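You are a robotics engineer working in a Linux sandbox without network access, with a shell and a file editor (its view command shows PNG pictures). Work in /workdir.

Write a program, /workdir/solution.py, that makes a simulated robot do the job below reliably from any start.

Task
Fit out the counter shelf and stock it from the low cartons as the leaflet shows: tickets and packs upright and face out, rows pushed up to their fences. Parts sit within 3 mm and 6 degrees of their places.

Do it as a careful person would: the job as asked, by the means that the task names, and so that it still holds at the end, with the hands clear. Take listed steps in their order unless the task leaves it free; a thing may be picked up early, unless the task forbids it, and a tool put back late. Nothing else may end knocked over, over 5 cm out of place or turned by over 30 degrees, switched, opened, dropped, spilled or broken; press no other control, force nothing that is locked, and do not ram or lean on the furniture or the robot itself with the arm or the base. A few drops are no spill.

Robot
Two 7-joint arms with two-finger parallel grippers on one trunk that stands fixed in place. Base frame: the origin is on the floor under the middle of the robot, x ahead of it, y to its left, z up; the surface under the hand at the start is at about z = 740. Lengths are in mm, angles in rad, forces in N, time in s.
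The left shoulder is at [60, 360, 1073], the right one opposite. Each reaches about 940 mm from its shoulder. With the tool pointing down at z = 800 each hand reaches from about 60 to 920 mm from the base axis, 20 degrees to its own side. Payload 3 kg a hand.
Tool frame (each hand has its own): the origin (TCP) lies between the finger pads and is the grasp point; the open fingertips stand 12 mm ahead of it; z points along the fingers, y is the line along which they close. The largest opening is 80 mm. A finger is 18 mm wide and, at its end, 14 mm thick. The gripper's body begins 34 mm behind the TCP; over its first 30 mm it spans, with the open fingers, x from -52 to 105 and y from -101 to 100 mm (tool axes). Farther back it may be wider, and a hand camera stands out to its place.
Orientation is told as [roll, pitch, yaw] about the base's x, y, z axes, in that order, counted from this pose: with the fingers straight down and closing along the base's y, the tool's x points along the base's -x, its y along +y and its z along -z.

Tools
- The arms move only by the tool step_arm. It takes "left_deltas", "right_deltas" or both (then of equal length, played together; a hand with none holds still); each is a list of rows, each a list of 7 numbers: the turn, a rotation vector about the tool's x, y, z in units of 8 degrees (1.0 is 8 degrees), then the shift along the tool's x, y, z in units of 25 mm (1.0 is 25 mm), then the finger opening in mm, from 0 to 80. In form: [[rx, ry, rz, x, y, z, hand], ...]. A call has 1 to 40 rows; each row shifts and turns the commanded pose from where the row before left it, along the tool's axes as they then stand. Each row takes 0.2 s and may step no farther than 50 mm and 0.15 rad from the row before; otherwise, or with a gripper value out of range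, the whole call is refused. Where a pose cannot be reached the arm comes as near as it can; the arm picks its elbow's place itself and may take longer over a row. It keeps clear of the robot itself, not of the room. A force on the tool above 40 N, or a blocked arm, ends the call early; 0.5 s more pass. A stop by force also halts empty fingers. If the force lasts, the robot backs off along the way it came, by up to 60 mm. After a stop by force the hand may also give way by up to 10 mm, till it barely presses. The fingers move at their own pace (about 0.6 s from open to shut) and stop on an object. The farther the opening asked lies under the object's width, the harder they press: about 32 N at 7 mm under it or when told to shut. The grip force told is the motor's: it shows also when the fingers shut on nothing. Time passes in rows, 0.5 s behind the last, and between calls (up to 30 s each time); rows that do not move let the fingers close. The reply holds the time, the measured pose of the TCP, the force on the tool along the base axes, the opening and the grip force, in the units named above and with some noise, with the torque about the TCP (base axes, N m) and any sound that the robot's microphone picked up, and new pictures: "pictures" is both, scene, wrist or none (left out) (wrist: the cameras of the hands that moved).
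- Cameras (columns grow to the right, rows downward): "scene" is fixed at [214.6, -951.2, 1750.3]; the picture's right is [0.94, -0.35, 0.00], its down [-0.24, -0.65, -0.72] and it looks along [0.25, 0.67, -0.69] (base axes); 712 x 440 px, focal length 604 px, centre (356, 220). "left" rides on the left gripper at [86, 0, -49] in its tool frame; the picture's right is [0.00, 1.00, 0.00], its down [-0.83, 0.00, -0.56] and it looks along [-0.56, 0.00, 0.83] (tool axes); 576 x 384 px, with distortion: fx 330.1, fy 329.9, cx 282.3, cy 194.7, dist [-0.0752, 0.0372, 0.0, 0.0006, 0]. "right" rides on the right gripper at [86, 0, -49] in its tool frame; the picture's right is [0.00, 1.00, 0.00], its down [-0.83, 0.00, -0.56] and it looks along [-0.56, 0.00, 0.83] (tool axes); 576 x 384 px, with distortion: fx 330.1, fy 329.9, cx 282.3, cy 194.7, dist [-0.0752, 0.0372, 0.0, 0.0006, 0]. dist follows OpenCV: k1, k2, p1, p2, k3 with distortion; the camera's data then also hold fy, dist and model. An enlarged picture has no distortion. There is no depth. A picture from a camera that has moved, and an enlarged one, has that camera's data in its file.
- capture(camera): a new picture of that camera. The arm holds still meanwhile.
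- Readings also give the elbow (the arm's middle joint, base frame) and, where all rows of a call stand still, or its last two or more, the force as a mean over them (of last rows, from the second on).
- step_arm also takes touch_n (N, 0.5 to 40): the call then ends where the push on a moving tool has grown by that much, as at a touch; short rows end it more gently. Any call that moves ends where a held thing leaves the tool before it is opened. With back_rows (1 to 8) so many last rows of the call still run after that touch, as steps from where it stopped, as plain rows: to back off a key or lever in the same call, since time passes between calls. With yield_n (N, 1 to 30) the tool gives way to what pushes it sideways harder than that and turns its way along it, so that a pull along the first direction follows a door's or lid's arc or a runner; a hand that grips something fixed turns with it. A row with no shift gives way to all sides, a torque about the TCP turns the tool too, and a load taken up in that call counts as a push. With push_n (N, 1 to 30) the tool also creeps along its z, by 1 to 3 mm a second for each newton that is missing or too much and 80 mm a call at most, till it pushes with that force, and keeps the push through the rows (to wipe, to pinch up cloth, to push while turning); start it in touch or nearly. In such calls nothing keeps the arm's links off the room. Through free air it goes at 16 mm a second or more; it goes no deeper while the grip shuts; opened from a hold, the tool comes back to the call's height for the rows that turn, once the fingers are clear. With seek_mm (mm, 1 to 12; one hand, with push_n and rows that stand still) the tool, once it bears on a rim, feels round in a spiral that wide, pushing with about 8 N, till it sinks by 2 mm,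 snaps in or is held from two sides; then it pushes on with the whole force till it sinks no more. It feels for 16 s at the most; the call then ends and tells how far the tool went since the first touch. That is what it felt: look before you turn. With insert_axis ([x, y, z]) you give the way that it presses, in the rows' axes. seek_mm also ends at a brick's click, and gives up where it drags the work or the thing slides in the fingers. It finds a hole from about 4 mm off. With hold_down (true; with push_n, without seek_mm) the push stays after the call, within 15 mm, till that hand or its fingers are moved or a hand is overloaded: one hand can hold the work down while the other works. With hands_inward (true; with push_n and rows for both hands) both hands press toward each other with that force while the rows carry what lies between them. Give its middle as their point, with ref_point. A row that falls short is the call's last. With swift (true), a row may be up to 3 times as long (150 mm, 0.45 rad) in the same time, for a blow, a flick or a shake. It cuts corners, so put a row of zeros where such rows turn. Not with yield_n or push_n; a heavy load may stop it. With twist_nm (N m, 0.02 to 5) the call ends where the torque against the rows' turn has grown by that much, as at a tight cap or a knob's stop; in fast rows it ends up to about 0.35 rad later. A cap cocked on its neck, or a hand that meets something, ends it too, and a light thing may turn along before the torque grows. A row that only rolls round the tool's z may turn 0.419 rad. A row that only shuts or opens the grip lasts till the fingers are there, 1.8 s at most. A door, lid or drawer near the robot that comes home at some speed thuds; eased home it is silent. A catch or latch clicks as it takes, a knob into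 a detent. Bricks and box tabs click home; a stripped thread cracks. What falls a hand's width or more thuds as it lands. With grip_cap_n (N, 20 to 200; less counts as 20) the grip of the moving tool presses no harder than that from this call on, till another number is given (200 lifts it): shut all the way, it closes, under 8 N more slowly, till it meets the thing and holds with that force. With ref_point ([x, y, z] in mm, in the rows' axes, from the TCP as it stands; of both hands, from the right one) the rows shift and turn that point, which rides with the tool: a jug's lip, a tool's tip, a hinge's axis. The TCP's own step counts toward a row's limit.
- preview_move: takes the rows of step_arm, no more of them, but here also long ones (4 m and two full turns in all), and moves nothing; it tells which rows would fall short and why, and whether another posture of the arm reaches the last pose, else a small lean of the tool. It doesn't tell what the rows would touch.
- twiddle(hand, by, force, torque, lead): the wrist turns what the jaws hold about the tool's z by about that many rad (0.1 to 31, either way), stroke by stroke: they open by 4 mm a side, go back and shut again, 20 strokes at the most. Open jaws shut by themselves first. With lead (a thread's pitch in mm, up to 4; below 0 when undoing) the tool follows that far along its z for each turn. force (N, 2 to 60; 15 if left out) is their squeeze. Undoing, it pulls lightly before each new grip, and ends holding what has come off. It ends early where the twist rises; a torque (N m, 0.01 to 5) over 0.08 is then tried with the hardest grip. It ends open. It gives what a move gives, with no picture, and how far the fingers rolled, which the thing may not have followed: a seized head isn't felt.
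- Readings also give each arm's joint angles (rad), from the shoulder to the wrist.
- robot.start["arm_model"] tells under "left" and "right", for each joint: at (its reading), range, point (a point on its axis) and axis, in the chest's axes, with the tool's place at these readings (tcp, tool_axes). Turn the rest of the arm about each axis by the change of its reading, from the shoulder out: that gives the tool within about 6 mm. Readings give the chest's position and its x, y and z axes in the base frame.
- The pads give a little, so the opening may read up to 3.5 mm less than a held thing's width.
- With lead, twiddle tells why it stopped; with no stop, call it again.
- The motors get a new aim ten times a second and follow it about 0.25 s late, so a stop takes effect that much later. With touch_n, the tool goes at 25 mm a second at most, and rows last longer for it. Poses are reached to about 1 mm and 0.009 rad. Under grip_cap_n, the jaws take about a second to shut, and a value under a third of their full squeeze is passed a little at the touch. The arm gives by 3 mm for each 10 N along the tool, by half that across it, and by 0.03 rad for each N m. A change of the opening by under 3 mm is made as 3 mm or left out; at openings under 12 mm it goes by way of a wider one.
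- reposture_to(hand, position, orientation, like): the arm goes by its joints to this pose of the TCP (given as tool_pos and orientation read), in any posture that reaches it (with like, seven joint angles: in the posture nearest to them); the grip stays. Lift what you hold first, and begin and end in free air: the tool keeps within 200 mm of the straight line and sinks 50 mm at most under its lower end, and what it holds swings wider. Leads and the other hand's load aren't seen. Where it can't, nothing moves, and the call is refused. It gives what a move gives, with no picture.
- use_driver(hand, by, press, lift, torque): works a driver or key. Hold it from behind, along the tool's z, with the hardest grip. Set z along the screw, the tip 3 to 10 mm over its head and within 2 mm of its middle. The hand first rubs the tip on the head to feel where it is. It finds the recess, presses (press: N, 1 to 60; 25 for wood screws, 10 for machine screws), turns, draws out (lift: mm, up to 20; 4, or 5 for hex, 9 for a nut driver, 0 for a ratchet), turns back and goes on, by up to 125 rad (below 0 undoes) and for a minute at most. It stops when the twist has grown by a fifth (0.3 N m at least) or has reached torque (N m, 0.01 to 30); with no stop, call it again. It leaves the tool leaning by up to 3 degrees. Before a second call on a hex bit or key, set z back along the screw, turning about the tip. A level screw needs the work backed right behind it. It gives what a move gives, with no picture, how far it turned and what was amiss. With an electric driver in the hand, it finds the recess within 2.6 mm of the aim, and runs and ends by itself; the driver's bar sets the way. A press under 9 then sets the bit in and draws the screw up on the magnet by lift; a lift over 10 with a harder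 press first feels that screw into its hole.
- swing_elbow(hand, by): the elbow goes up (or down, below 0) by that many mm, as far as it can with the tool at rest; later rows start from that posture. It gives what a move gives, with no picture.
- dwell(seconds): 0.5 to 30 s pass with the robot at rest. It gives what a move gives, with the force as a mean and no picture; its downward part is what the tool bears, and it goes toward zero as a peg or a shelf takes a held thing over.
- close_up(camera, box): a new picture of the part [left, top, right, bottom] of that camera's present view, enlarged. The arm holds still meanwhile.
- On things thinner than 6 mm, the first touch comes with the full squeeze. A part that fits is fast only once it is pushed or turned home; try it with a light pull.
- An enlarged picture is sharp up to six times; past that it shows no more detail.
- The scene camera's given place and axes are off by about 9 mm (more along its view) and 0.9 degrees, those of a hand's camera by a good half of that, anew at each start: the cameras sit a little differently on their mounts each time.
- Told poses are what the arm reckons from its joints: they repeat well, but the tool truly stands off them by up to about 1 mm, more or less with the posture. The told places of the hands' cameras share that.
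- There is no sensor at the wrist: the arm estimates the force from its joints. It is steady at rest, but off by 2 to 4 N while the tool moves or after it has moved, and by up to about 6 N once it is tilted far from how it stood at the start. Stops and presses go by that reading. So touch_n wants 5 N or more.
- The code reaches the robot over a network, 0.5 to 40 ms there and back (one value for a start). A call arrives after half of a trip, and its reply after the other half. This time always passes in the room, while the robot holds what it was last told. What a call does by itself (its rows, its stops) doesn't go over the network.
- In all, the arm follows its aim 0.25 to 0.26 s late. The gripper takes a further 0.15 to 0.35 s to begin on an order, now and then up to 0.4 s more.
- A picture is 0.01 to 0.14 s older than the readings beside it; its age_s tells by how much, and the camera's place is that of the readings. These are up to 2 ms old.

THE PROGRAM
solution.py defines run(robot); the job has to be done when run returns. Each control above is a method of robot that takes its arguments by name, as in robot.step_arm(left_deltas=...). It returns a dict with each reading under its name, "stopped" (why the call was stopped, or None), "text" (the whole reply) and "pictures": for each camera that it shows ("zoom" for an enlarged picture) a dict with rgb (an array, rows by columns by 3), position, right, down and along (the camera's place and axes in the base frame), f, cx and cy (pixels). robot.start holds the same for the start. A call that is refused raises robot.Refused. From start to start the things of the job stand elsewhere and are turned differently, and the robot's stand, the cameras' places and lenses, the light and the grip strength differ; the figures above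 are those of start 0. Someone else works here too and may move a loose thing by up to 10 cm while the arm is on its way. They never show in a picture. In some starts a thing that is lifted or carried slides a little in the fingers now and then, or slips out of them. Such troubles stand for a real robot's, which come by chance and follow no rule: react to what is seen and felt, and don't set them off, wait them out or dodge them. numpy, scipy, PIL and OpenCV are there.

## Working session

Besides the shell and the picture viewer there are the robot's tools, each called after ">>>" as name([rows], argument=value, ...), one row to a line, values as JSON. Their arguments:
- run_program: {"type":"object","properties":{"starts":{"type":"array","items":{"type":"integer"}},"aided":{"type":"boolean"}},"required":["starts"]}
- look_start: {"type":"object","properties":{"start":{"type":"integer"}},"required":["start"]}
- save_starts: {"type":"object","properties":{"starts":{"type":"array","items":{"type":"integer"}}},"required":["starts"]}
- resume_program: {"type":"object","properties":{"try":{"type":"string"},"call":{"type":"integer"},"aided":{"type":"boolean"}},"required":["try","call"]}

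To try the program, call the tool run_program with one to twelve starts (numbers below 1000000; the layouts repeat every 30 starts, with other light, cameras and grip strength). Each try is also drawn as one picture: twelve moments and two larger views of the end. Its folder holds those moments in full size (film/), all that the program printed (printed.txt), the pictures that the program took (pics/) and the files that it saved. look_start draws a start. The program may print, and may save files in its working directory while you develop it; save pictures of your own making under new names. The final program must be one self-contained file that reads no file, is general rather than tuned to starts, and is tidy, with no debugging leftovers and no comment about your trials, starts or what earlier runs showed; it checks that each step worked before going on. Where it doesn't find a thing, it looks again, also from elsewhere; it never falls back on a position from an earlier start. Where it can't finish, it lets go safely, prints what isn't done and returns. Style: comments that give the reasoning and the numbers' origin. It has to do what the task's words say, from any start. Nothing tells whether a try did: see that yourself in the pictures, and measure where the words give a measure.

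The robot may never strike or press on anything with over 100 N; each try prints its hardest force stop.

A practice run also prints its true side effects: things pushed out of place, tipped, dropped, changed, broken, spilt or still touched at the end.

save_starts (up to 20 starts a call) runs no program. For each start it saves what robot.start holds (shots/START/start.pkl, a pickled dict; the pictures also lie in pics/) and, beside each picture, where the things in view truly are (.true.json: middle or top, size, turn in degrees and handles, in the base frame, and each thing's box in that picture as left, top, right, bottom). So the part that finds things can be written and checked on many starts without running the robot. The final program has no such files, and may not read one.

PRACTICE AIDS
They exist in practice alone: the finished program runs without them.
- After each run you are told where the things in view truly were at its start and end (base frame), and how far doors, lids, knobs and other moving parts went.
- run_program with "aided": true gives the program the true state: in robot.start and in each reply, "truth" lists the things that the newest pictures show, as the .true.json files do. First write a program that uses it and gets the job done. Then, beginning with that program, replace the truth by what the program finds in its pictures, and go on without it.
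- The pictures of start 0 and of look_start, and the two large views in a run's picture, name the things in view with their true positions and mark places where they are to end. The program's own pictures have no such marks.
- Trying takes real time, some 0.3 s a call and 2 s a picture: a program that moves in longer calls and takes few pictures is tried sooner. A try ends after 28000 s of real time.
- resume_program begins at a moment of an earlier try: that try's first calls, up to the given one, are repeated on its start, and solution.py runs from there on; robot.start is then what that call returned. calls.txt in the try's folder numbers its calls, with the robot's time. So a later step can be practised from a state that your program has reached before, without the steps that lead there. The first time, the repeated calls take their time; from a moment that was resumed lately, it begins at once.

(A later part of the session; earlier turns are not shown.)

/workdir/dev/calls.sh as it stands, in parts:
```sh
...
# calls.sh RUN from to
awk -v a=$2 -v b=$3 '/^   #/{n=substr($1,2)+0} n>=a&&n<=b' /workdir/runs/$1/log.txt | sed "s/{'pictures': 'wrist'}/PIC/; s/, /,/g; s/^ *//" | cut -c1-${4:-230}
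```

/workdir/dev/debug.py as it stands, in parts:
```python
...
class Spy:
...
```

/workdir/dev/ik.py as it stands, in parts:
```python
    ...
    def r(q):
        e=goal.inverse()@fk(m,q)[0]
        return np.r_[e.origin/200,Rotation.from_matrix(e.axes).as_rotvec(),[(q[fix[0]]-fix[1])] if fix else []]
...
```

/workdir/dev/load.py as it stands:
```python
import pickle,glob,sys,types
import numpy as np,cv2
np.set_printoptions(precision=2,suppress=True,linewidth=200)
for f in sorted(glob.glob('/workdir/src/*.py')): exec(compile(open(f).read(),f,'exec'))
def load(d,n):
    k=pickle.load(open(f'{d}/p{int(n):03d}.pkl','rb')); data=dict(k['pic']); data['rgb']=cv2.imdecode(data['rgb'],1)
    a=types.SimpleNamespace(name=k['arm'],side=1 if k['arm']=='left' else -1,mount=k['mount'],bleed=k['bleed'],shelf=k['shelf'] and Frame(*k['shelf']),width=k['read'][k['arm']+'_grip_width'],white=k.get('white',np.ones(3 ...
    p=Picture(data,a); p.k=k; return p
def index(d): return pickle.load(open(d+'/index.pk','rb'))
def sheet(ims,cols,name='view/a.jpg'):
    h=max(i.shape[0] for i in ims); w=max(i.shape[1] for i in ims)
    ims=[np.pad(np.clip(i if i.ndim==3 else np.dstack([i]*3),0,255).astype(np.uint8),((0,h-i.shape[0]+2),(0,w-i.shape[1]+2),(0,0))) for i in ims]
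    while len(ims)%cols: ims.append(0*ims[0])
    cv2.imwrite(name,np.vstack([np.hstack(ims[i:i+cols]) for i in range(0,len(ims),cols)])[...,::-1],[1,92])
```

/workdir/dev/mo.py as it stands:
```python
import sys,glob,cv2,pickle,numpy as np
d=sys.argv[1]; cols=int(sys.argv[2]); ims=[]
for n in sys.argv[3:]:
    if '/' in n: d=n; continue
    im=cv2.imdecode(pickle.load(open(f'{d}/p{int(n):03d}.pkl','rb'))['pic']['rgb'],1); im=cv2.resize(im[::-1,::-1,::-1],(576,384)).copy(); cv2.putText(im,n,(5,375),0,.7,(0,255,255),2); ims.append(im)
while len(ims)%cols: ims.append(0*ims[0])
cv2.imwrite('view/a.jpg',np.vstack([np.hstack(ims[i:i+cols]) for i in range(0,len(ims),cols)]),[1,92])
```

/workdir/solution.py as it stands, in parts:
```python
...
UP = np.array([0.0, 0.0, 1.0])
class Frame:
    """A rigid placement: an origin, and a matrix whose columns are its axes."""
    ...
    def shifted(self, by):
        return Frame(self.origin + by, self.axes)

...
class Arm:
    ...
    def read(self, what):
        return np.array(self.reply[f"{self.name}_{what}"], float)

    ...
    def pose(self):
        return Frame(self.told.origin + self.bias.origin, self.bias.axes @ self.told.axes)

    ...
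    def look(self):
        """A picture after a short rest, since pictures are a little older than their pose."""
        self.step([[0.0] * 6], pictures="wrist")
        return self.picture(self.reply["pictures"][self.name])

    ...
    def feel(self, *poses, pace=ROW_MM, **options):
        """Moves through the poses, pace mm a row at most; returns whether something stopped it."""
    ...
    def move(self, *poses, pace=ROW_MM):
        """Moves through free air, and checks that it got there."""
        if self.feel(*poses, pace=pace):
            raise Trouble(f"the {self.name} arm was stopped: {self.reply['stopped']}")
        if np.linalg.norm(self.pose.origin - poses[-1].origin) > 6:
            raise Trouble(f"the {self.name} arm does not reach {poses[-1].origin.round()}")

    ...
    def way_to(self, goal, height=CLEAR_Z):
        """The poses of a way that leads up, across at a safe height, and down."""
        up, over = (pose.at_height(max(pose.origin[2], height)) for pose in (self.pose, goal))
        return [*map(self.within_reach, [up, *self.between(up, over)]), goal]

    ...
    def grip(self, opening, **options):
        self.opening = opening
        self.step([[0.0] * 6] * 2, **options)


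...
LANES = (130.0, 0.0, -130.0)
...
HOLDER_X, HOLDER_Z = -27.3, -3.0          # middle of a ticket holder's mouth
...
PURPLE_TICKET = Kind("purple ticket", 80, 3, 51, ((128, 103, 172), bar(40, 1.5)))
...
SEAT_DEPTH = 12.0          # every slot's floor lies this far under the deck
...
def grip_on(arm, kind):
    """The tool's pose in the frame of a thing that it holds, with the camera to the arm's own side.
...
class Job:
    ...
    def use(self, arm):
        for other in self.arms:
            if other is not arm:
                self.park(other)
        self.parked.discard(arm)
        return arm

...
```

```bash
cd /workdir; for r in 015_start16 017_start11 017_start62; do echo == $r; grep -n -B3 -A7 'left the tool' runs/$r/log.txt | sed "s/{'pictures': 'wrist'}/PIC/; s/, /,/g; s/^\([0-9]*.\) */\1/" | cut -c1-330; done; nproc; ls runs/017_start62 | grep -v pkl
```

```text
== 015_start16
144-HELD gripped 103 long fence [-0.5  -1.58 -0.91] tilt 0
145-#104 t201.9 l n4 [309.4,203.1,788.7] [0.003,-0.003,-1.503] F[-0.2,-0.7,-0.9] w3.0/0 g22.8  head pan,tilt: [0.209,0.969]
146-HELD lifted 104 long fence [-0.95 -0.95 -0.11] tilt 0
147:#105 t203.2 l n8 [343.1,200.1,872.2] [0.002,-0.005,-1.517] F[1.2,-0.3,-0.3] w0.0/0 g18.3  head pan,tilt: [0.209,0.969] stopped in row 3 (left hand): the held thing left the tool; the commanded pose is now the measured one
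148:TROUBLE the left arm was stopped: stopped in row 3 (left hand): the held thing left the tool; the commanded pose is now the measured one
149-#106 t207.0 l n2 [342.6,200.4,789.4] [0.004,-0.003,-1.517] F[0.2,-0.4,0.6] w0.0/0 g18.0 {'touch_n': 6} head pan,tilt: [0.209,0.969]
150-#107 t208.1 l n2 [342.6,200.4,789.4] [0.004,-0.003,-1.517] F[0.3,-0.3,0.5] w11.9/12 g0.1  head pan,tilt: [0.209,0.969]
151-#108 t209.4 l n4 [342.5,200.8,833.8] [0.004,-0.003,-1.517] F[0.1,-1.1,0.0] w11.9/12 g0.1  head pan,tilt: [0.209,0.969]
152-#109 t211.5 l n8 [342.0,152.0,1018.3] [-0.004,0.6,-1.572] F[0.4,0.4,-2.2] w79.2/80 g0.1  head pan,tilt: [0.209,0.969]
153-#110 t212.2 l n1 [342.1,152.1,1018.2] [-0.003,0.599,-1.575] F[0.2,0.2,-2.2] w79.2/80 g0.1 PIC head pan,tilt: [0.209,0.969]
154-===== short fence [-2.1,0.0]
155-#111 t215.6 l n14 [382.1,47.9,1018.4] [0.0,0.601,0.0] F[-0.6,0.5,1.5] w79.2/80 g0.1  head pan,tilt: [0.209,0.969]
== 017_start11
343-HELD gripped 238 travel pack [-0.76 -0.86  0.27] tilt 0
344-#239 t425.9 l n4 [642.9,23.8,837.2] [0.005,-0.005,-1.562] F[-0.6,-0.1,-0.8] w35.8/0 g16.0  
345-HELD lifted 239 travel pack [-0.47 -1.17  0.27] tilt 0
346:#240 t427.3 l n10 [642.9,59.3,925.3] [0.005,-0.003,-1.566] F[0.6,1.1,0.4] w24.1/0 g0.0  stopped in row 3 (left hand): the held thing left the tool; the commanded pose is now the measured one
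347:TROUBLE the left arm was stopped: stopped in row 3 (left hand): the held thing left the tool; the commanded pose is now the measured one
348-#241 t431.6 l n4 [643.2,58.7,840.2] [0.003,-0.003,-1.566] F[0.9,0.7,-0.5] w0.6/0 g0.2 {'touch_n': 6} stopped in row 3 (left hand): the force on the tool changed by as much as was asked; the commanded pose now lies on the row's line,as far along as the tool got
349-#242 t433.1 l n2 [643.2,58.7,840.2] [0.003,-0.003,-1.566] F[1.3,1.0,0.9] w38.6/39 g0.0  
350-#243 t434.5 l n4 [643.1,59.4,884.3] [0.003,-0.003,-1.566] F[0.6,-0.3,-0.9] w38.6/39 g0.0  
351-#244 t436.4 l n7 [643.8,12.4,962.6] [0.004,0.595,-1.565] F[0.4,-0.8,-0.4] w79.5/80 g0.1  
352-#245 t437.1 l n1 [644.0,12.9,961.5] [0.002,0.597,-1.565] F[0.5,-0.6,-1.5] w79.5/80 g0.1 PIC 
353-AFTER 245 [643.56  58.91 884.83] [([716.0,508.0,776.0],-76.0,0,[744.0,808.0]),([645.0,20.0,798.0],-90.0,52,[764.0,832.0])]
354-===== travel pack [130.0,1]
== 017_start62
62-HELD gripped 50 divider [0.63 0.02 0.52] tilt 0
63-#51 t93.7 l n4 [427.4,271.5,801.9] [0.002,0.002,-1.58] F[0.2,1.8,0.0] w3.8/0 g37.9  
64-HELD lifted 51 divider [0.13 0.52 0.83] tilt 0
65:#52 t94.8 l n16 [436.8,266.8,886.2] [-0.002,-0.002,-1.466] F[-0.7,-0.8,0.1] w0.0/0 g29.5  stopped in row 3 (left hand): the held thing left the tool; the commanded pose is now the measured one
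66:TROUBLE the left arm was stopped: stopped in row 3 (left hand): the held thing left the tool; the commanded pose is now the measured one
67-#53 t96.9 l n8 [435.1,220.5,971.8] [0.001,0.595,-1.571] F[-1.0,1.5,-0.1] w80.1/80 g0.0  
68-#54 t97.6 l n1 [435.1,220.5,971.8] [0.001,0.595,-1.571] F[-0.9,1.4,0.0] w80.1/80 g0.2 PIC 
69-AFTER 54 [436.36 267.26 886.49] [([592.0,354.0,784.0],0.0,0,[756.0,812.0]),([394.0,57.0,774.0],-90.0,0,[746.0,802.0]),([426.0,266.0,774.0],-90.0,3,[746.0,802.0]),([425.0,57.0,774.0],-90.0,0,[746.0,802.0])]
70-===== divider [75.0,-56.0]
71-#55 t99.8 l n8 [329.2,19.2,877.9] [-0.005,0.604,-1.592] F[-0.7,2.3,0.6] w80.1/80 g0.1  
72-#56 t100.5 l n1 [329.5,19.7,878.3] [-0.005,0.6,-1.595] F[-0.6,2.9,0.1] w80.1/80 g0.1 PIC 
73-see divider 56 0.28 [332.52  63.81 802.  ] -0.5 None
--
687-HELD gripped 455 lavender pack [0.3  0.19 0.53] tilt 0
688-#456 t830.6 l n4 [610.4,524.9,832.1] [0.002,-0.004,1.693] F[0.6,-0.5,0.1] w30.1/0 g19.3  
689-HELD lifted 456 lavender pack [-0.17  0.45  0.63] tilt 0
690:#457 t832.2 l n29 [613.9,464.9,948.4] [0.0,-0.007,1.306] F[-1.1,1.4,-0.1] w24.8/0 g0.0  heard: thud stopped in row 6 (left hand): the held thing left the tool; the commanded pose is now the measured one
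691:TROUBLE the left arm was stopped: stopped in row 6 (left hand): the held thing left the tool; the commanded pose is now the measured one
692-#458 t839.1 l n4 [613.7,465.5,789.0] [0.0,-0.005,1.309] F[0.9,1.8,1.1] w0.0/0 g21.9 {'touch_n': 6} 
693-#459 t840.5 l n2 [613.7,465.5,789.0] [0.0,-0.005,1.309] F[0.8,1.8,1.0] w32.9/33 g0.1  
694-#460 t841.8 l n4 [613.2,465.4,834.3] [0.002,-0.005,1.309] F[-0.1,0.8,0.4] w32.9/33 g0.0  
695-#461 t848.0 l n28 [610.6,418.2,971.6] [0.0,0.606,-1.573] F[-0.1,3.4,-0.8] w79.8/80 g0.0  
696-#462 t848.7 l n1 [610.6,418.4,971.5] [0.0,0.604,-1.571] F[0.0,3.4,-0.9] w79.8/80 g0.1 PIC 
697-AFTER 462 [612.6  465.87 834.57] [([591.0,20.0,811.0],-90.0,25,[766.0,856.0]),([582.0,535.0,765.0],78.0,90,[742.0,788.0])]
698-#463 t851.8 l n12 [421.6,620.2,1049.3] [-0.006,-0.004,-0.799] F[0.0,1.6,1.2] w79.8/80 g0.1  
2
calls.txt
film
film.png
log.txt
pics
printed.txt
solution.py
```

View /workdir/start0/pics/000_scene.png

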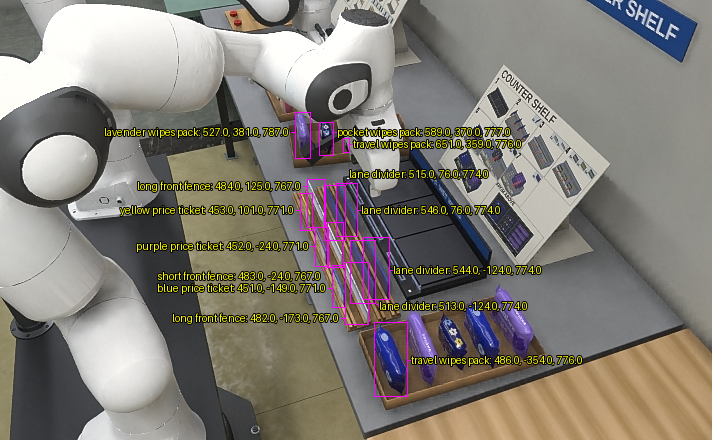

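```bash
cd /workdir && python3 dev/mo.py runs/015_start16 2 110 runs/017_start11 245 runs/017_start62 54 462 && cat runs/017_start62/printed.txt | cut -c1-300
```

```text
divider [75.0, 56.0] the left arm was stopped: stopped in row 3 (left hand): the held thing left the tool; the commanded pose is now the measured one
lavender pack [-130.0, 3] the left arm was stopped: stopped in row 6 (left hand): the held thing left the tool; the commanded pose is now the measured one
```

View /workdir/view/a.jpg

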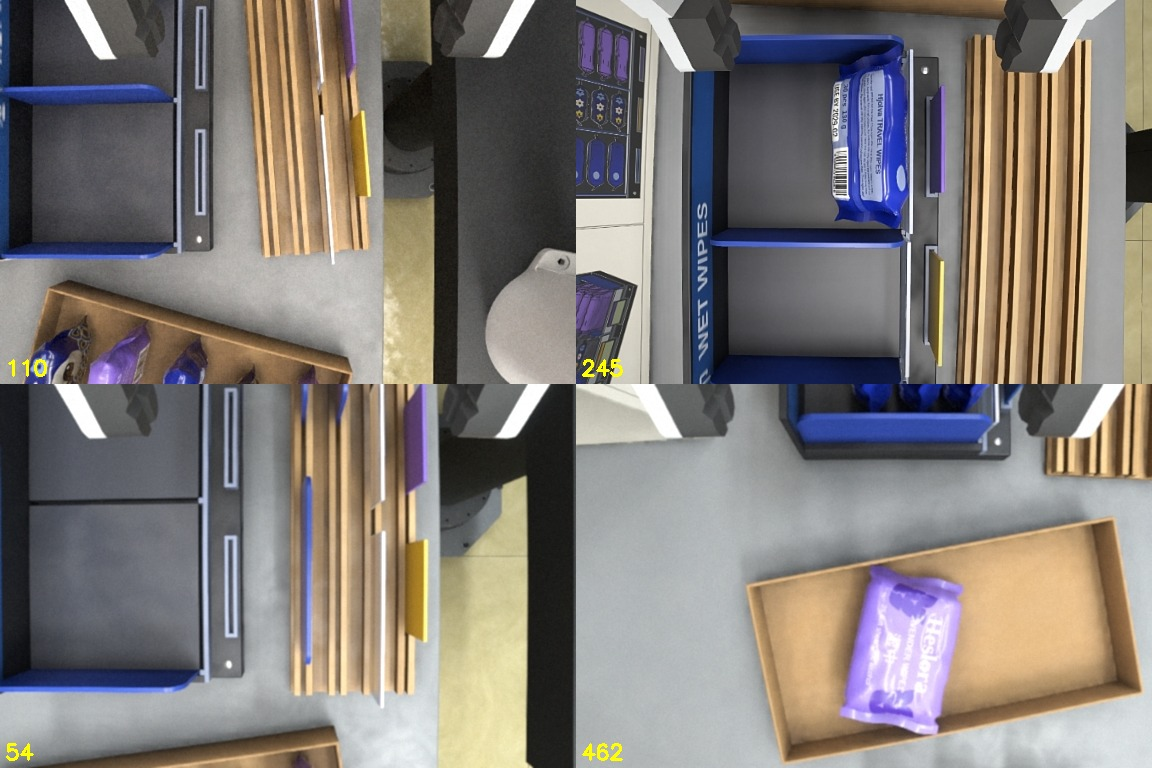

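```bash
cd /workdir
for r in runs/017_*; do echo $r; grep -v '^   #' $r/log.txt | sed -n '1,/===== travel/p' | awk '/^=====/{printf "\n %s%s",$2,""} /^touch/{sub("touch","T");printf " %s",$0} /^SEEK/{printf " %s",$0} /^placed/{sub("placed","P");printf " %s",$0} /^see/{t=$NF} /^P/{printf " tilt %s",t}' | tr -s ' ' | cut -c1-120; done | head -80; grep -h 'seek_mm' runs/017_*/log.txt | cut -c100-420 | head -8
```

```text
runs/017_start11

 divider T [-0.06 -0.02 -0.62] P [ 1.35 -0.06 0. ] tilt 0
 divider T [-0.3 -0.35 0.46] P [ 0.67 -0.14 0. ] tilt 0
 divider T [-0.34 -0.59 10.24] SEEK [-1.44 1.41 -0.86]
 divider T [ 0.33 -0.04 0.56] P [ 0.05 -0.76 0. ] tilt 0
 long T [0.18 0.04 9.61] SEEK [-0.52 0.54 -0.69] P [-0.05 -0.36 0. ] tilt 0
 short T [ 0.14 -0.1 -0.77] P [-1.25 0.57 0. ] tilt 2
 long T [ 0.11 0.41 -1.76] P [-0.58 0.52 0. ] tilt 0
 blue T [ 0.4 -0.23 6.13] SEEK [ 0.1 -1.43 -1.07] P [ 0.13 -0.73 0. ] tilt 0
 yellow T [ 0.29 0.06 -0.02] P [ 0.01 -0.02 0. ] tilt 0
 purple T [ 0.02 -0.67 -1.74] P [ 5.17 -0.03 0. ] tilt 6
 travel
runs/017_start20

 divider T [-0.41 -0.24 8.57] SEEK [-1.51 -0.24 -1.33] P [0.58 1.77 0. ] tilt 0
 divider T [-0.39 0.25 -0.97] P [0.79 0.89 0. ] tilt 0
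 divider T [0.09 0.03 0.38] P [0.41 6.53 0. ] tilt 0
 divider T [ 0.41 -0.03 0.61] P [-0.29 -0.59 0. ] tilt 0
 long T [-0.01 0. -0.35] P [-0.26 0.74 0. ] tilt 0
 short T [ 0.15 0.26 -0.26] P [-0.49 0.14 0. ] tilt 0
 long T [ 0.29 -0.23 -0.49] P [0.66 0.22 0. ] tilt 0
 blue T [ 0.31 -0.63 0.2 ] P [ 0.16 -0.41 0. ] tilt 0
 yellow T [0.37 0.4 6.22] SEEK [ 0.17 0.1 -1.08] P [-5.52 0.32 0. ] tilt 6
 purple T [ 0.21 -0.29 -0.02] P [ 4.08 -0.28 0. ] tilt 6
 travel
runs/017_start31

 divider T [0.13 0.05 0.15] P None tilt 0
 divider T [ 0.12 -0.13 -1.04] P None tilt 0
 divider T [-0.05 0.26 -0.56] P [ 0.32 -0.47 0. ] tilt 0
 divider T [ 0.21 -0.17 -0.54] P [ 0.03 -0.42 0. ] tilt 0
 long T [-0.35 0.13 -0.21] P [0.02 0.4 0. ] tilt 0
 short T [ 0.44 0.09 -0.29] P None tilt 0
 long T [-0.48 -0.64 -0.99] P [-0.6 -0.01 0. ] tilt 0
 blue T [-0.3 0.41 -0.68] P [ 0.47 -0.56 0. ] tilt 1
 yellow T [ 0.72 0.53 -0.18] P [1.27 0.24 0. ] tilt 2
 purple T [ 0.29 0.4 -0.14] P [0.26 0.83 0. ] tilt 1
 travel
runs/017_start48

 divider T [-0.18 0.42 -0.3 ] P [0.06 1.18 0. ] tilt 0
 divider T [ 0.36 0.29 -1.75] P [0.58 0.67 0. ] tilt 0
 divider T [-0.79 -0.67 9.26] SEEK [-1.59 -0.07 -1.04] P [0.38 1.56 0. ] tilt 0
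 divider T [-0.09 0.2 0.03] P [-0.37 -0.62 0. ] tilt 0
 long T [-0.25 0.77 11.55] SEEK [-0.05 0.67 1.25] P [0.58 0.25 0. ] tilt 0
 short T [-0.02 -0.31 -0.59] P [-0.48 0.12 0. ] tilt 0
 long T [0.2 0.18 0.07] P [-0.19 0.41 0. ] tilt 0
 blue T [ 0.39 0.29 -0.27] P [ 0.29 -0.12 0. ] tilt 0
 yellow T [-0.17 -0.09 0.54] P [-0.45 -0.28 0. ] tilt 0
 purple T [0.23 0.15 1.1 ] P [ 4.42 -0.77 0. ] tilt 6
 travel
runs/017_start62

 divider T [-0.19 0.17 -1.03] P [-0.05 0.77 0. ] tilt 0
 divider
 divider T [-0.46 -0.23 -0.73] P [0.17 1.13 0. ] tilt 0
 divider T [-0.09 0.35 -0.36] P [-3.31 -0.65 0. ] tilt 3
 long T [0.3 0.21 8.96] SEEK [ 0.2 -0.29 -1.04] P [-1.87 0.43 0. ] tilt 2
 short T [ 0.33 0.11 -0.68] P [0.09 0.43 0. ] tilt 0
 long T [ 0.35 -0.31 -0.83] P [0.2 0.1 0. ] tilt 0
 blue T [ 0.13 0.07 -1.31] P [ 0.14 -0.73 0. ] tilt 0
 yellow T [ 0.01 -0.03 7.38] SEEK [-0.29 -1.13 0.28] P [ 1.36 -0.49 0. ] tilt 1
 purple T [ 0.04 -0.26 -0.88] P [-0.12 0.15 0. ] tilt 0
 travel
runs/017_start65

 divider T [ 0.03 0.28 -0.79] P [0.05 0.86 0. ] tilt 0
 divider T [-0.8 0.05 7.25] SEEK [-0.8 0.55 -0.75] P [0.57 0.78 0. ] tilt 0
 divider T [ 0.89 -0.05 0.23] P None tilt 0
 divider T [ 0.95 -0.24 -0.26] P None tilt 5
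 long T [0.41 0.01 0.36] P [-0.82 0.79 0. ] tilt 0
 short T [ 0.53 -0.3 0.62] P [ 0.17 -0.37 0. ] tilt 0
 long T [-0.12 -0.14 0.17] P [-0.4 0.05 0. ] tilt 0
 blue T [-0.15 -0.7 -0.07] P [ 4.91 -0.64 0. ] tilt 6
 yellow T [ 0.21 -0.69 1.04] P [-0.07 -0.76 0. ] tilt 1
 purple T [0.03 0.19 6.59] SEEK [ 0.33 -0.01 -0.91] P [-0.35 -0.33 0. ] tilt 0
 travel
ush_n': 8, 'seek_mm': 3} the left tool went since the first touch: [-1.0, 2.0, -0.2]
sh_n': 8, 'seek_mm': 3} the left tool went since the first touch: [-0.8, 0.1, 0.0] stopped in row 3 (left hand): it sank and bears again, or is held from two sides; the commanded pose is now the measured one
push_n': 8, 'seek_mm': 3} the left tool went since the first touch: [-0.3, -1.1, -0.1] stopped in row 3 (left hand): it sank and bears again, or is held from two sides; the commanded pose is now the measured one
sh_n': 8, 'seek_mm': 3} the left tool went since the first touch: [-1.1, 0.0, -0.1] stopped in row 3 (left hand): it sank and bears again, or is held from two sides; the commanded pose is now the measured one
_n': 8, 'seek_mm': 3} the right tool went since the first touch: [-0.4, 0.0, -6.9] stopped in row 3 (right hand): it sank and bears again, or is held from two sides; the commanded pose is now the measured one
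h_n': 8, 'seek_mm': 3} the left tool went since the first touch: [-0.8, 0.0, 0.0] stopped in row 3 (left hand): it sank and bears again, or is held from two sides; the commanded pose is now the measured one
': 8, 'seek_mm': 3} the right tool went since the first touch: [0.1, 0.1, -0.3] stopped in row 3 (right hand): it sank and bears again, or is held from two sides; the commanded pose is now the measured one
sh_n': 8, 'seek_mm': 3} the right tool went since the first touch: [-0.3, -0.1, -9.2] stopped in row 3 (right hand): it sank and bears again, or is held from two sides; the commanded pose is now the measured one
```

```bash
cd /workdir && ls shots/0 shots/0/pics; python3 - <<'E'
import json,glob,collections
names=collections.Counter()
for f in glob.glob('shots/*/pics/*.true.json')+glob.glob('shots/*/*.true.json'):
    j=json.load(open(f))
    L=j if isinstance(j,list) else j.get('things',j)
    for t in L: names[t['name']]+=1
print(names); print(L[:2])
E
```

```text
shots/0:
pics
start.pkl

shots/0/pics:
000_left.json
000_left.png
000_left.true.json
000_right.json
000_right.png
000_right.true.json
000_scene.json
000_scene.png
000_scene.true.json
Counter({'lane divider': 360, 'lavender wipes pack': 192, 'long front fence': 180, 'pocket wipes pack': 180, 'travel wipes pack': 171, 'short front fence': 90, 'yellow price ticket': 90, 'purple price ticket': 90, 'blue price ticket': 87})
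[{'name': 'lane divider', 'centre': [418.0, 152.0, 774.0], 'size': [149.0, 4.0, 56.0], 'yaw': -93.0, 'tilt': 0, 'foot_top_z': [746.0, 802.0], 'box': [-12, 36, 164, 62]}, {'name': 'lane divider', 'centre': [406.0, -48.0, 774.0], 'size': [149.0, 4.0, 56.0], 'yaw': -93.0, 'tilt': 0, 'foot_top_z': [746.0, 802.0]}]
```

```bash
cd /workdir && python3 - <<'E'
import json,glob,pickle,numpy as np
np.set_printoptions(precision=1,suppress=True,linewidth=200)
sh={}
for d in glob.glob('runs/01[4-7]_*'):
    fs=sorted(glob.glob(d+'/p*.pkl'))
    if len(fs)>15:
        k=pickle.load(open(fs[-1],'rb')); sh[int(d.split('start')[1])%30]=(k['shelf'][0][:2].round(),np.degrees(np.arctan2(k['shelf'][1][1,0],k['shelf'][1][0,0])).round(1))
for s in range(30):
    L={}
    for f in glob.glob(f'shots/{s}/pics/*.true.json'):
        j=json.load(open(f)); j=j if isinstance(j,list) else j['things']
        for t in j: L[tuple(t['centre'])]=t
    L=list(L.values())
    D=np.mean([t['centre'] for t in L if 'divider' in t['name']],0)
    P=[t for t in L if 'pack' in t['name']]
    l=np.array([t['centre'][:2] for t in P if t['centre'][1]>D[1]]); r=np.array([t['centre'][:2] for t in P if t['centre'][1]<D[1]])
    print(s,'div',D[:2].round(),'L',l[l[:,0].argmin()],l[l[:,0].argmax()],'R',r[r[:,0].argmin()] if len(r) else None,sh.get(s,''))
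E
grep -A12 'divider \[75.0, -56' runs/017_start20/log.txt >/dev/null; grep -v '^   #' runs/017_start20/log.txt | grep -A12 'divider \[75.0, -56' | cut -c1-200; cat dev/ik.py
```

```text
0 div [530. -24.] L [527. 381.] [775. 338.] R [ 486. -354.] (array([618.,   0.]), np.float64(0.0))
1 div [464. -49.] L [421. 322.] [669. 279.] R [ 513. -372.] (array([567., -49.]), np.float64(0.0))
2 div [410. 157.] L [422. 498.] [672. 534.] R [ 421. -189.] (array([517., 150.]), np.float64(-0.1))
3 div [428. 100.] L [432. 509.] [671. 430.] R [ 402. -243.] (array([516., 100.]), np.float64(0.1))
4 div [378.   0.] L [386. 331.] [632. 386.] R [ 354. -328.] 
5 div [476.  61.] L [410. 389.] [661. 410.] R [ 466. -277.] (array([566.,  50.]), np.float64(-0.0))
6 div [376.  64.] L [423. 395.] [674. 399.] R [ 323. -278.] 
7 div [428. 100.] L [465. 504.] [708. 436.] R [ 408. -237.] 
8 div [422.  16.] L [461. 412.] [713. 411.] R [ 435. -306.] 
9 div [478.  56.] L [442. 386.] [694. 394.] R [ 468. -303.] 
10 div [360.  55.] L [327. 393.] [573. 446.] R [ 332. -290.] 
11 div [528. 137.] L [593. 481.] [838. 536.] R [ 533. -187.] (array([617., 149.]), np.float64(0.0))
12 div [484.  69.] L [479. 408.] [730. 435.] R [ 492. -303.] 
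13 div [477. 156.] L [455. 502.] [707. 481.] R [ 494. -190.] 
14 div [410.  70.] L [366. 436.] [616. 462.] R [ 417. -250.] 
15 div [378. 100.] L [432. 421.] [683. 442.] R [ 388. -247.] 
16 div [366.  46.] L [341. 452.] [584. 384.] R [ 304. -281.] (array([469.,  50.]), np.float64(-0.0))
17 div [481.  73.] L [494. 404.] [745. 431.] R [ 493. -280.] 
18 div [354.  95.] L [367. 439.] [618. 455.] R [ 359. -244.] (array([468., 100.]), np.float64(0.1))
19 div [477.  80.] L [499. 493.] [747. 447.] R [ 447. -246.] 
20 div [376. -68.] L [341. 309.] [593. 306.] R [ 345. -397.] (array([468., -49.]), np.float64(0.1))
21 div [364. 100.] L [394. 435.] [643. 469.] R [ 437. -222.] 
22 div [428.  94.] L [476. 466.] [724. 425.] R [ 378. -263.] 
23 div [461.  24.] L [477. 399.] [724. 450.] R [ 461. -313.] 
24 div [372.  15.] L [358. 370.] [609. 354.] R [ 355. -324.] 
25 div [477.  -4.] L [540. 329.] [792. 330.] R [ 553. -342.] 
26 div [416.   2.] L [366. 341.] [618. 336.] R [ 390. -330.] 
27 div [351.  63.] L [388. 399.] [640. 398.] R [ 356. -276.] 
28 div [428.  51.] L [452. 453.] [701. 412.] R [ 402. -277.] 
29 div [422. -73.] L [442. 312.] [694. 318.] R [ 388. -409.] 
===== divider [75.0, -56.0]
see divider 65 0.34 [ 300.04 -159.88  802.  ] 0.4 None
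see divider 67 0.58 [ 392.97 -166.52  802.  ] 0.3 err [-0.03  1.48  0.  ] yaw 0.0 tilt 0
HELD gripped 71 divider [-0.45 -1.14 -0.  ] tilt 0
HELD lifted 72 divider [ 0.32 -1.75  0.19] tilt 0
HELD carried 74 divider [ 0.27 -1.3   0.34] tilt 1
local [-0.03 -0.1  -0.06]
touch [0.09 0.03 0.38]
see divider 81 0.38 [ 549.46 -105.38  811.83] -90.0 err [ 7.46  0.62 -0.17] yaw 270.0 tilt 0
placed [0.41 6.53 0.  ]
===== divider [75.0, -204.0]
see divider 83 0.61 [ 361.68 -166.83  802.  ] 0.3 err [0.68 1.17 0.  ] yaw 0.0 tilt 0
HELD gripped 87 divider [-0.24 -1.96  0.31] tilt 0
exec(open('dev/load.py').read())
M=pickle.load(open('shots/0/start.pkl','rb'))['arm_model']
def fk(m,q):
    T=Frame([0,0,1072.8]); el=None
    for i in range(7):
        p=np.array(m['point'][i]); 
        if i==3: el=T(p)
        T=T@Frame(p)@Frame.twist([0,0,0,*(np.array(m['axis'][i])*(q[i]-m['at'][i]))])@Frame(-p)
    return T@Frame(m['tcp'],np.transpose(m['tool_axes'])),el
def ik(m,goal,q0,fix=None):
    lo,hi=np.transpose(m['range'])
    def r(q):
        e=goal.inverse()@fk(m,q)[0]
        return np.r_[e.origin/200,Rotation.from_matrix(e.axes).as_rotvec(),[(q[fix[0]]-fix[1])] if fix else []]
    s=least_squares(r,np.clip(q0,lo+.01,hi-.01),bounds=(lo,hi)); return s.x,np.abs(s.fun).max()
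if __name__=='__main__':
  for z in (862,799,925):
    q=np.array([1.3,-.8,-1.2,2.8,-.9,.8,-.7]); print(z)
    for j5 in np.arange(-0.8,-2.5,-.2):
        q,e=ik(M['right'],hand(304,-281,z,np.pi/2),q,(4,j5)); print('  ',q,round(e,3),fk(M['right'],q)[1].round())
```

```bash
cd /workdir && grep -n -A3 '===== travel pack \[130.0, 0' runs/017_start48/log.txt | cut -c1-200; grep -B16 '===== travel pack \[130.0, 0' runs/017_start48/log.txt | sed "s/{'pictures': 'wrist'}/PIC/; s/, /,/g; s/^ *//" | cut -c1-170; sed -n 1,5p runs/017_start48/calls.txt; grep -B16 '===== travel pack \[130.0, 0' runs/017_start11/log.txt | sed "s/{'pictures': 'wrist'}/PIC/; s/, /,/g; s/^ *//" | cut -c1-170
```

```text
317:===== travel pack [130.0, 0]
318-   #223 t403.5 r n13 [418.7, -370.1, 1051.0] [0.0, -0.005, 0.796] F[0.5, -0.7, 0.4] w79.9/80 g0.1  
319-   #224 reposture_to [-0.009, -0.572, -0.019, 2.681, -0.01, 1.031, -0.817]
320-   #225 t407.4 l n12 [508.0, 427.0, 1049.5] [0.003, 0.595, -1.573] F[-1.8, 2.0, -2.2] w79.7/80 g0.0  
#213 t389.7 r n1 [439.1,-30.6,811.3] [-0.004,0.0,1.574] F[0.7,-2.0,1.2] w2.9/0 g31.9 PIC 
HELD carried 213 purple ticket [-1.19 -0.22 -0.54] tilt 0
local [-0.2  -0.16 -0.11]
#214 t390.6 r n1 [440.2,-30.2,806.3] [0.003,0.002,1.566] F[-0.2,-0.6,0.5] w2.9/0 g32.3  
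#215 t391.4 r n1 [439.8,-30.1,803.7] [0.001,0.002,1.578] F[0.4,-1.4,1.4] w2.9/0 g32.1  
#216 t393.6 r n8 [439.9,-30.1,793.7] [-0.007,-0.002,1.567] F[0.4,-0.5,0.5] w2.9/0 g32.0 {'touch_n': 6} stopped in row 8 (right hand): the force on the tool changed by as 
touch [0.23 0.15 1.1 ]
#217 t394.7 r n2 [439.4,-30.4,793.7] [-0.007,-0.002,1.567] F[0.7,-0.7,0.1] w12.0/12 g0.1  
#218 t396.0 r n4 [439.3,-30.9,838.3] [-0.007,-0.002,1.567] F[0.8,-1.3,-0.6] w12.0/12 g0.1  
#219 t398.1 r n8 [440.3,11.5,877.4] [0.005,0.599,1.576] F[1.8,-1.3,1.2] w79.9/80 g0.0  
#220 t398.8 r n1 [440.4,11.5,877.6] [0.005,0.597,1.576] F[1.8,-1.2,0.9] w79.9/80 g0.1 PIC 
see purple ticket 220 0.37 [444.89 -31.05 806.45] 0.6 err [ 2.89 -1.05 -0.05] yaw 0.0 tilt 6
#221 t399.6 r n1 [442.8,10.6,877.9] [0.005,0.597,1.585] F[0.2,-0.8,0.2] w79.9/80 g0.0  
#222 t400.3 r n1 [442.7,10.6,878.0] [0.005,0.597,1.585] F[0.2,-0.8,0.2] w79.9/80 g0.0 PIC 
see purple ticket 222 0.44 [445.34 -31.03 806.45] 0.3 err [ 3.34 -1.03 -0.05] yaw 0.0 tilt 6
placed [ 4.42 -0.77  0.  ]
===== travel pack [130.0,0]
1 2.7 s step_arm
2 3.7 s reposture_to
3 5.0 s step_arm
4 5.7 s step_arm
5 9.1 s step_arm
#202 t363.7 l n1 [590.8,22.2,812.3] [0.002,-0.002,-1.565] F[1.8,-1.4,-0.5] w3.1/0 g44.1 PIC 
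HELD carried 202 purple ticket [-1.21 -0.44  0.87] tilt 0
local [0.11 0.54 0.55]
#203 t364.5 l n1 [590.7,21.6,805.4] [0.002,-0.002,-1.565] F[1.7,-0.4,-1.0] w3.1/0 g44.0  
#204 t365.2 l n1 [590.5,21.5,805.7] [0.002,-0.002,-1.565] F[1.7,-0.4,-1.0] w3.1/0 g44.4  
#205 t367.9 l n9 [590.3,21.2,791.6] [-0.002,0.002,-1.574] F[0.9,-0.6,0.8] w3.1/0 g44.4 {'touch_n': 6} stopped in row 9 (left hand): the force on the tool changed by as mu
touch [ 0.02 -0.67 -1.74]
#206 t369.0 l n2 [589.4,22.0,791.8] [0.0,0.002,-1.574] F[1.5,0.0,-0.6] w12.0/12 g0.0  
#207 t370.4 l n4 [589.4,21.5,835.9] [-0.002,0.002,-1.574] F[0.9,0.3,-0.6] w12.0/12 g0.0  
#208 t372.6 l n8 [592.1,-26.1,873.4] [0.007,0.601,-1.56] F[0.5,-0.7,-0.1] w79.8/80 g0.0  
#209 t373.4 l n1 [592.0,-25.8,873.2] [0.007,0.601,-1.562] F[0.4,-0.9,0.0] w79.8/80 g0.0 PIC 
see purple ticket 209 0.62 [595.38  20.62 807.12] -0.1 err [3.38 0.62 0.62] yaw 0.0 tilt 6
#210 t374.2 l n1 [596.1,-25.2,873.4] [0.005,0.6,-1.571] F[0.7,-0.4,0.4] w79.8/80 g0.0  
#211 t374.9 l n1 [596.0,-25.3,873.6] [0.007,0.6,-1.571] F[0.7,-0.4,0.3] w79.8/80 g0.1 PIC 
see purple ticket 211 0.65 [595.75  20.58 807.12] 0.0 err [3.75 0.58 0.62] yaw 0.0 tilt 6
placed [ 5.17 -0.03  0.  ]
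===== travel pack [130.0,0]
```

```bash
cd /workdir && cat > dev/resume.py <<'E'
# ---- resume harness: RESUME=(run dir, call) set before this file
import glob as _gl
def resumed(robot):
    robot = Spy(robot)
    pics = {}
    for h in ('left', 'right'):
        r = robot.r.capture(camera=h); pics[h] = r['pictures'][h]
    robot.start = dict(robot.start); robot.start.update({k: v for k, v in r.items() if k != 'pictures'}); robot.start['pictures'] = pics
    robot.n = RESUME[1] + 2
    job = Job(robot)
    for f in sorted(_gl.glob(f'/workdir/runs/{RESUME[0]}/p*.pkl')):
        k = _pk.load(open(f, 'rb')); a = job.arms[k['arm'] == 'right']
        if k['shelf']: a.mount, a.bleed, a.shelf = k['mount'], k['bleed'], Frame(*k['shelf'])
    for a in job.arms: a.opening = min(80, a.width) if a.read('grip_force') < 5 else 0
    job.shelf = job.arms[1].shelf
    return job
E
cat > dev/x.sh <<'E'
#!/bin/sh
# x.sh EXPFILE : build an experiment
cd /workdir; cat src/*.py dev/debug.py dev/resume.py $1 > solution.py; python3 -m py_compile solution.py
E
chmod +x dev/x.sh
cat > dev/exp6.py <<'E'
RESUME=('017_start48',222)
def run(robot):
    job=resumed(robot); arm=job.use(job.arms[1]); kind=PURPLE_TICKET
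    seat=Frame([HOLDER_X,LANES[2],kind.height-SEAT_DEPTH]); goal=arm.shelf@seat@grip_on(arm,kind)
    def tilt():
        arm.look(); t=[t for t in arm.robot.truth if t['name'].startswith('purple')]
        return t and (t[0]['centre'][0],t[0]['tilt'])
    arm.opening=22
    arm.move(*arm.way_to(goal.shifted(35*UP)))
    for mode in ('press','lift','relax'):
      out=[]
      for dx in (-1.5,-0.8,0,0.8,1.5,2.2):
        arm.opening=22
        arm.move(goal.shifted([dx,0,35])); arm.move(goal.shifted([dx,0,0]),pace=12)
        arm.grip(0,grip_cap_n=200)
        arm.move(goal.shifted([dx,0,4])); arm.feel(goal.shifted([dx,0,-4]),pace=2,touch_n=6)
        if mode=='lift': arm.move(goal.shifted([dx,0,1.0]))
        if mode=='relax': arm.grip(0,grip_cap_n=20); arm.grip(3.5); arm.grip(6.5)
        f=arm.force; p=arm.pose.origin-goal.origin
        arm.grip(12); arm.move(arm.pose.shifted(35*UP),pace=12)
        print(mode,dx,p.round(1),f,tilt())
E
dev/x.sh dev/exp6.py
```

```text
(no output)
```

>>> resume_program(try="017_start48", call=222, aided=true)

```text
start 48: the program ran to its end; ended at 596 s after 173 calls; force stops 0; side effects: none; picture: runs/018_start48/film.png
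truly, at the start (base frame, mm): lane divider middle [340.0, 195.0, 774.0], turned -91.0 degrees; lane divider middle [338.0, -5.0, 774.0], turned -91.0 degrees; lane divider middle [371.0, 195.0, 774.0], turned -91.0 degrees; lane divider middle [369.0, -5.0, 774.0], turned -91.0 degrees; long front fence middle [310.0, 245.0, 767.0], turned -91.0 degrees; blue price ticket middle [276.0, -29.0, 771.0], turned -91.0 degrees; short front fence middle [308.0, 96.0, 767.0], turned -91.0 degrees; yellow price ticket middle [279.0, 221.0, 771.0], turned -91.0 degrees; long front fence middle [306.0, -53.0, 767.0], turned -91.0 degrees; purple price ticket middle [277.0, 96.0, 771.0], turned -91.0 degrees; lavender wipes pack middle [367.0, 439.0, 787.0], turned -85.0 degrees; pocket wipes pack middle [429.0, 443.0, 777.0], turned -88.0 degrees; travel wipes pack middle [492.0, 447.0, 776.0], turned -85.0 degrees; lavender wipes pack middle [555.0, 451.0, 787.0], turned 93.0 degrees; pocket wipes pack middle [618.0, 455.0, 777.0], turned -84.0 degrees; travel wipes pack middle [359.0, -244.0, 776.0], turned -85.0 degrees
truly, at the end (base frame, mm): lane divider middle [542.0, 304.0, 784.0], turned 0.0 degrees; lane divider middle [543.0, -104.0, 784.0], turned -180.0 degrees; lane divider middle [543.0, 156.0, 784.0], turned 0.0 degrees; lane divider middle [541.0, 44.0, 784.0], turned 0.0 degrees; long front fence middle [465.0, 231.0, 777.0], turned -90.0 degrees; blue price ticket middle [440.0, 230.0, 782.0], turned -90.0 degrees; short front fence middle [465.0, 100.0, 777.0], turned -90.0 degrees; yellow price ticket middle [440.0, 100.0, 781.0], turned -90.0 degrees; long front fence middle [466.0, -29.0, 777.0], turned -90.0 degrees; purple price ticket middle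 [442.0, -29.0, 781.0], turned -90.0 degrees; lavender wipes pack middle [367.0, 439.0, 787.0], turned -85.0 degrees; pocket wipes pack middle [429.0, 443.0, 777.0], turned -88.0 degrees; travel wipes pack middle [492.0, 447.0, 776.0], turned -85.0 degrees; lavender wipes pack middle [555.0, 451.0, 787.0], turned 93.0 degrees; pocket wipes pack middle [618.0, 455.0, 777.0], turned -84.0 degrees; travel wipes pack middle [359.0, -244.0, 776.0], turned -85.0 degrees
press -1.5 [-0.9  0.3 -1. ] [ 3.4 -0.1  0.6] (439.0, 2)
press -0.8 [-0.3  0.4 -0.1] [ 0.4 -1.3  1.3] (440.0, 0)
press 0 [ 0.3 -0.   0.1] [ 0.6 -0.7  2.4] (440.0, 0)
press 0.8 [ 0.6  0.3 -0.2] [-1.  -0.5  0.4] (440.0, 1)
press 1.5 [ 1.   0.4 -0.4] [-2.8 -1.8  2.2] (439.0, 2)
press 2.2 [1.  0.  0.5] [-2.3 -1.7  2.7] (438.0, 4)
lift -1.5 [-1.4  0.2  0.7] [ 6.9 -0.6 -1.3] (438.0, 6)
lift -0.8 [-0.9  0.1  1. ] [ 1.6 -0.5 -0.9] (439.0, 1)
lift 0 [ 0.1 -0.2 -0.2] [-1.6 -4.4  0.7] (441.0, 2)
lift 0.8 [ 0.6 -0.1  0.9] [-2.  -1.3  1. ] (441.0, 2)
lift 1.5 [ 1.1 -0.2  1.1] [-2.9  0.9  2.7] (441.0, 2)
lift 2.2 [ 1.3  0.  -0.1] [-6.3 -0.9  2. ] (440.0, 0)
relax -1.5 [-1.   0.1  0.3] [ 0.4  0.  -0.3] (440.0, 0)
relax -0.8 [-0.9  0.4 -0.8] [0.5 0.  0.7] (439.0, 2)
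relax 0 [-0.  -0.   0.4] [ 1.2 -0.1  1. ] (441.0, 1)
relax 0.8 [ 0.7 -0.1  0.1] [ 0.9 -1.1  0.6] (440.0, 0)
relax 1.5 [ 2.8 -0.3  0.2] [ 0.3 -1.2  0.2] (442.0, 6)
relax 2.2 [0.9 0.3 0.2] [ 0.6 -0.8  1.3] (442.0, 6)
```

```bash
cd /workdir && for r in runs/017_start31 runs/017_start48 runs/017_start65; do grep -B3 'fingers met' $r/log.txt | sed "s/, /,/g; s/^ *//" | cut -c1-250; done; echo; for r in runs/017_* runs/015*; do grep -B3 'HELD gripped.*travel' $r/log.txt | grep touch_n| sed "s/, /,/g; s/^ *//" | cut -c1-200; done
```

```text
see travel pack 218 0.68 [ 513.07 -371.14  808.  ] -3.5 err [0.07 0.86 0.  ] yaw -5.0 tilt 0
#219 t375.3 r n6 [514.4,-371.3,826.9] [-0.002,0.005,1.515] F[0.0,-0.5,0.9] w47.8/48 g0.1  
#220 t377.2 r n1 [513.9,-370.3,803.0] [-0.003,-0.002,1.51] F[0.6,-1.7,-0.5] w47.8/48 g0.1 {'touch_n': 8} stopped in row 1 (right hand): the force on the tool changed by as much as was asked; the commanded pose now lies on the row's line,as far along 
TROUBLE the fingers met something
see travel pack 232 0.65 [ 360.48 -244.26  808.  ] 6.9 err [ 1.48 -0.26  0.  ] yaw 5.0 tilt 0
#233 t423.0 r n6 [360.5,-244.7,827.0] [-0.004,0.002,1.69] F[0.4,-0.3,1.2] w48.0/48 g0.1  
#234 t424.9 r n1 [359.0,-243.7,802.6] [-0.004,0.003,1.69] F[-0.5,-1.5,2.4] w47.9/48 g0.1 {'touch_n': 8} stopped in row 1 (right hand): the force on the tool changed by as much as was asked; the commanded pose now lies on the row's line,as far along a
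TROUBLE the fingers met something
see travel pack 226 0.66 [ 402.38 -273.38  808.  ] -0.3 err [-0.62  0.62  0.  ] yaw -1.0 tilt 0
#227 t420.5 r n6 [402.9,-273.7,826.6] [-0.002,0.0,1.564] F[0.2,0.8,1.9] w48.0/48 g0.0  
#228 t422.4 r n1 [403.5,-274.1,802.6] [-0.004,0.002,1.564] F[-0.4,-0.4,2.7] w48.0/48 g0.1 {'touch_n': 8} stopped in row 1 (right hand): the force on the tool changed by as much as was asked; the commanded pose now lies on the row's line,as far along 
TROUBLE the fingers met something

#221 t395.9 r n1 [534.1,-186.7,798.9] [-0.002,-0.002,1.567] F[0.3,0.2,-0.2] w47.6/48 g0.1 {'touch_n': 8} 
#236 t421.9 l n1 [642.8,23.3,822.1] [0.007,-0.005,-1.562] F[-0.1,-1.1,1.5] w47.9/48 g0.0 {'touch_n': 8} 
#251 t449.9 r n1 [721.1,-197.0,798.4] [-0.005,-0.002,1.498] F[0.7,0.7,-0.2] w47.9/48 g0.2 {'touch_n': 8} 
#268 t482.4 l n1 [713.9,510.4,798.4] [0.002,-0.002,-1.328] F[1.2,0.6,1.8] w47.6/48 g0.0 {'touch_n': 8} 
#235 t394.6 r n1 [345.4,-396.3,810.9] [0.004,-0.007,1.639] F[1.4,-0.2,0.7] w47.9/48 g0.1 {'touch_n': 8} right hand out of reach,approached as far as the arm can: row 1 (row 1: the arm would meet the r
#250 t419.1 r n1 [533.1,-390.4,798.7] [0.0,0.005,1.583] F[-0.1,-0.6,0.8] w47.2/48 g0.1 {'touch_n': 8} 
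#273 t462.0 l n1 [467.5,308.2,798.4] [0.0,0.002,-1.553] F[-1.8,-1.4,2.3] w47.9/48 g0.1 {'touch_n': 8} 
#226 t386.7 r n1 [700.8,-391.5,798.3] [0.003,0.0,1.447] F[0.7,0.7,2.1] w47.8/48 g0.1 {'touch_n': 8} 
#249 t434.0 l n1 [545.6,301.3,798.1] [-0.002,0.0,-1.717] F[0.6,0.1,0.7] w48.0/48 g0.0 {'touch_n': 8} 
#240 t434.7 r n1 [548.1,-231.8,799.3] [-0.005,-0.002,1.653] F[0.7,-0.1,1.1] w47.9/48 g0.1 {'touch_n': 8} 
#267 t488.4 l n1 [492.4,447.3,798.8] [0.0,-0.003,-1.473] F[-1.4,0.0,0.3] w47.6/48 g0.0 {'touch_n': 8} 
#228 t402.9 r n1 [421.3,-187.7,799.0] [0.005,0.004,1.629] F[-0.6,-0.1,-1.1] w47.9/48 g0.1 {'touch_n': 8} 
#243 t429.3 l n1 [544.9,21.6,822.8] [0.002,-0.002,-1.555] F[-0.3,2.0,1.5] w47.9/48 g0.0 {'touch_n': 8} 
#260 t458.0 r n1 [609.7,-184.6,798.9] [0.007,-0.007,1.565] F[-0.7,0.0,-0.8] w49.7/48 g0.0 {'touch_n': 8} 
#275 t484.0 l n1 [543.4,20.1,823.2] [-0.005,0.003,-1.553] F[0.5,0.6,2.4] w47.6/48 g0.1 {'touch_n': 8} 
#298 t525.0 l n1 [546.8,517.8,798.8] [-0.002,0.002,-1.389] F[0.3,1.9,0.0] w47.6/48 g0.0 {'touch_n': 8} 
#238 t437.5 r n1 [591.8,-281.7,799.6] [0.002,0.0,1.511] F[0.3,0.6,2.0] w47.7/48 g0.1 {'touch_n': 8} 
#267 t493.3 l n1 [535.9,400.6,798.6] [0.002,-0.005,-1.457] F[0.7,1.9,0.1] w48.0/48 g0.0 {'touch_n': 8} 
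#218 t401.5 r n1 [435.0,-311.2,799.2] [0.002,0.0,1.752] F[0.4,-0.5,2.0] w47.9/48 g0.0 {'touch_n': 8} head pan,tilt: [0.209,0.969]
#240 t434.3 r n1 [492.2,-280.8,799.3] [0.001,-0.004,1.562] F[1.8,0.6,1.0] w47.9/48 g0.1 {'touch_n': 8} head pan,tilt: [0.209,0.969]
```

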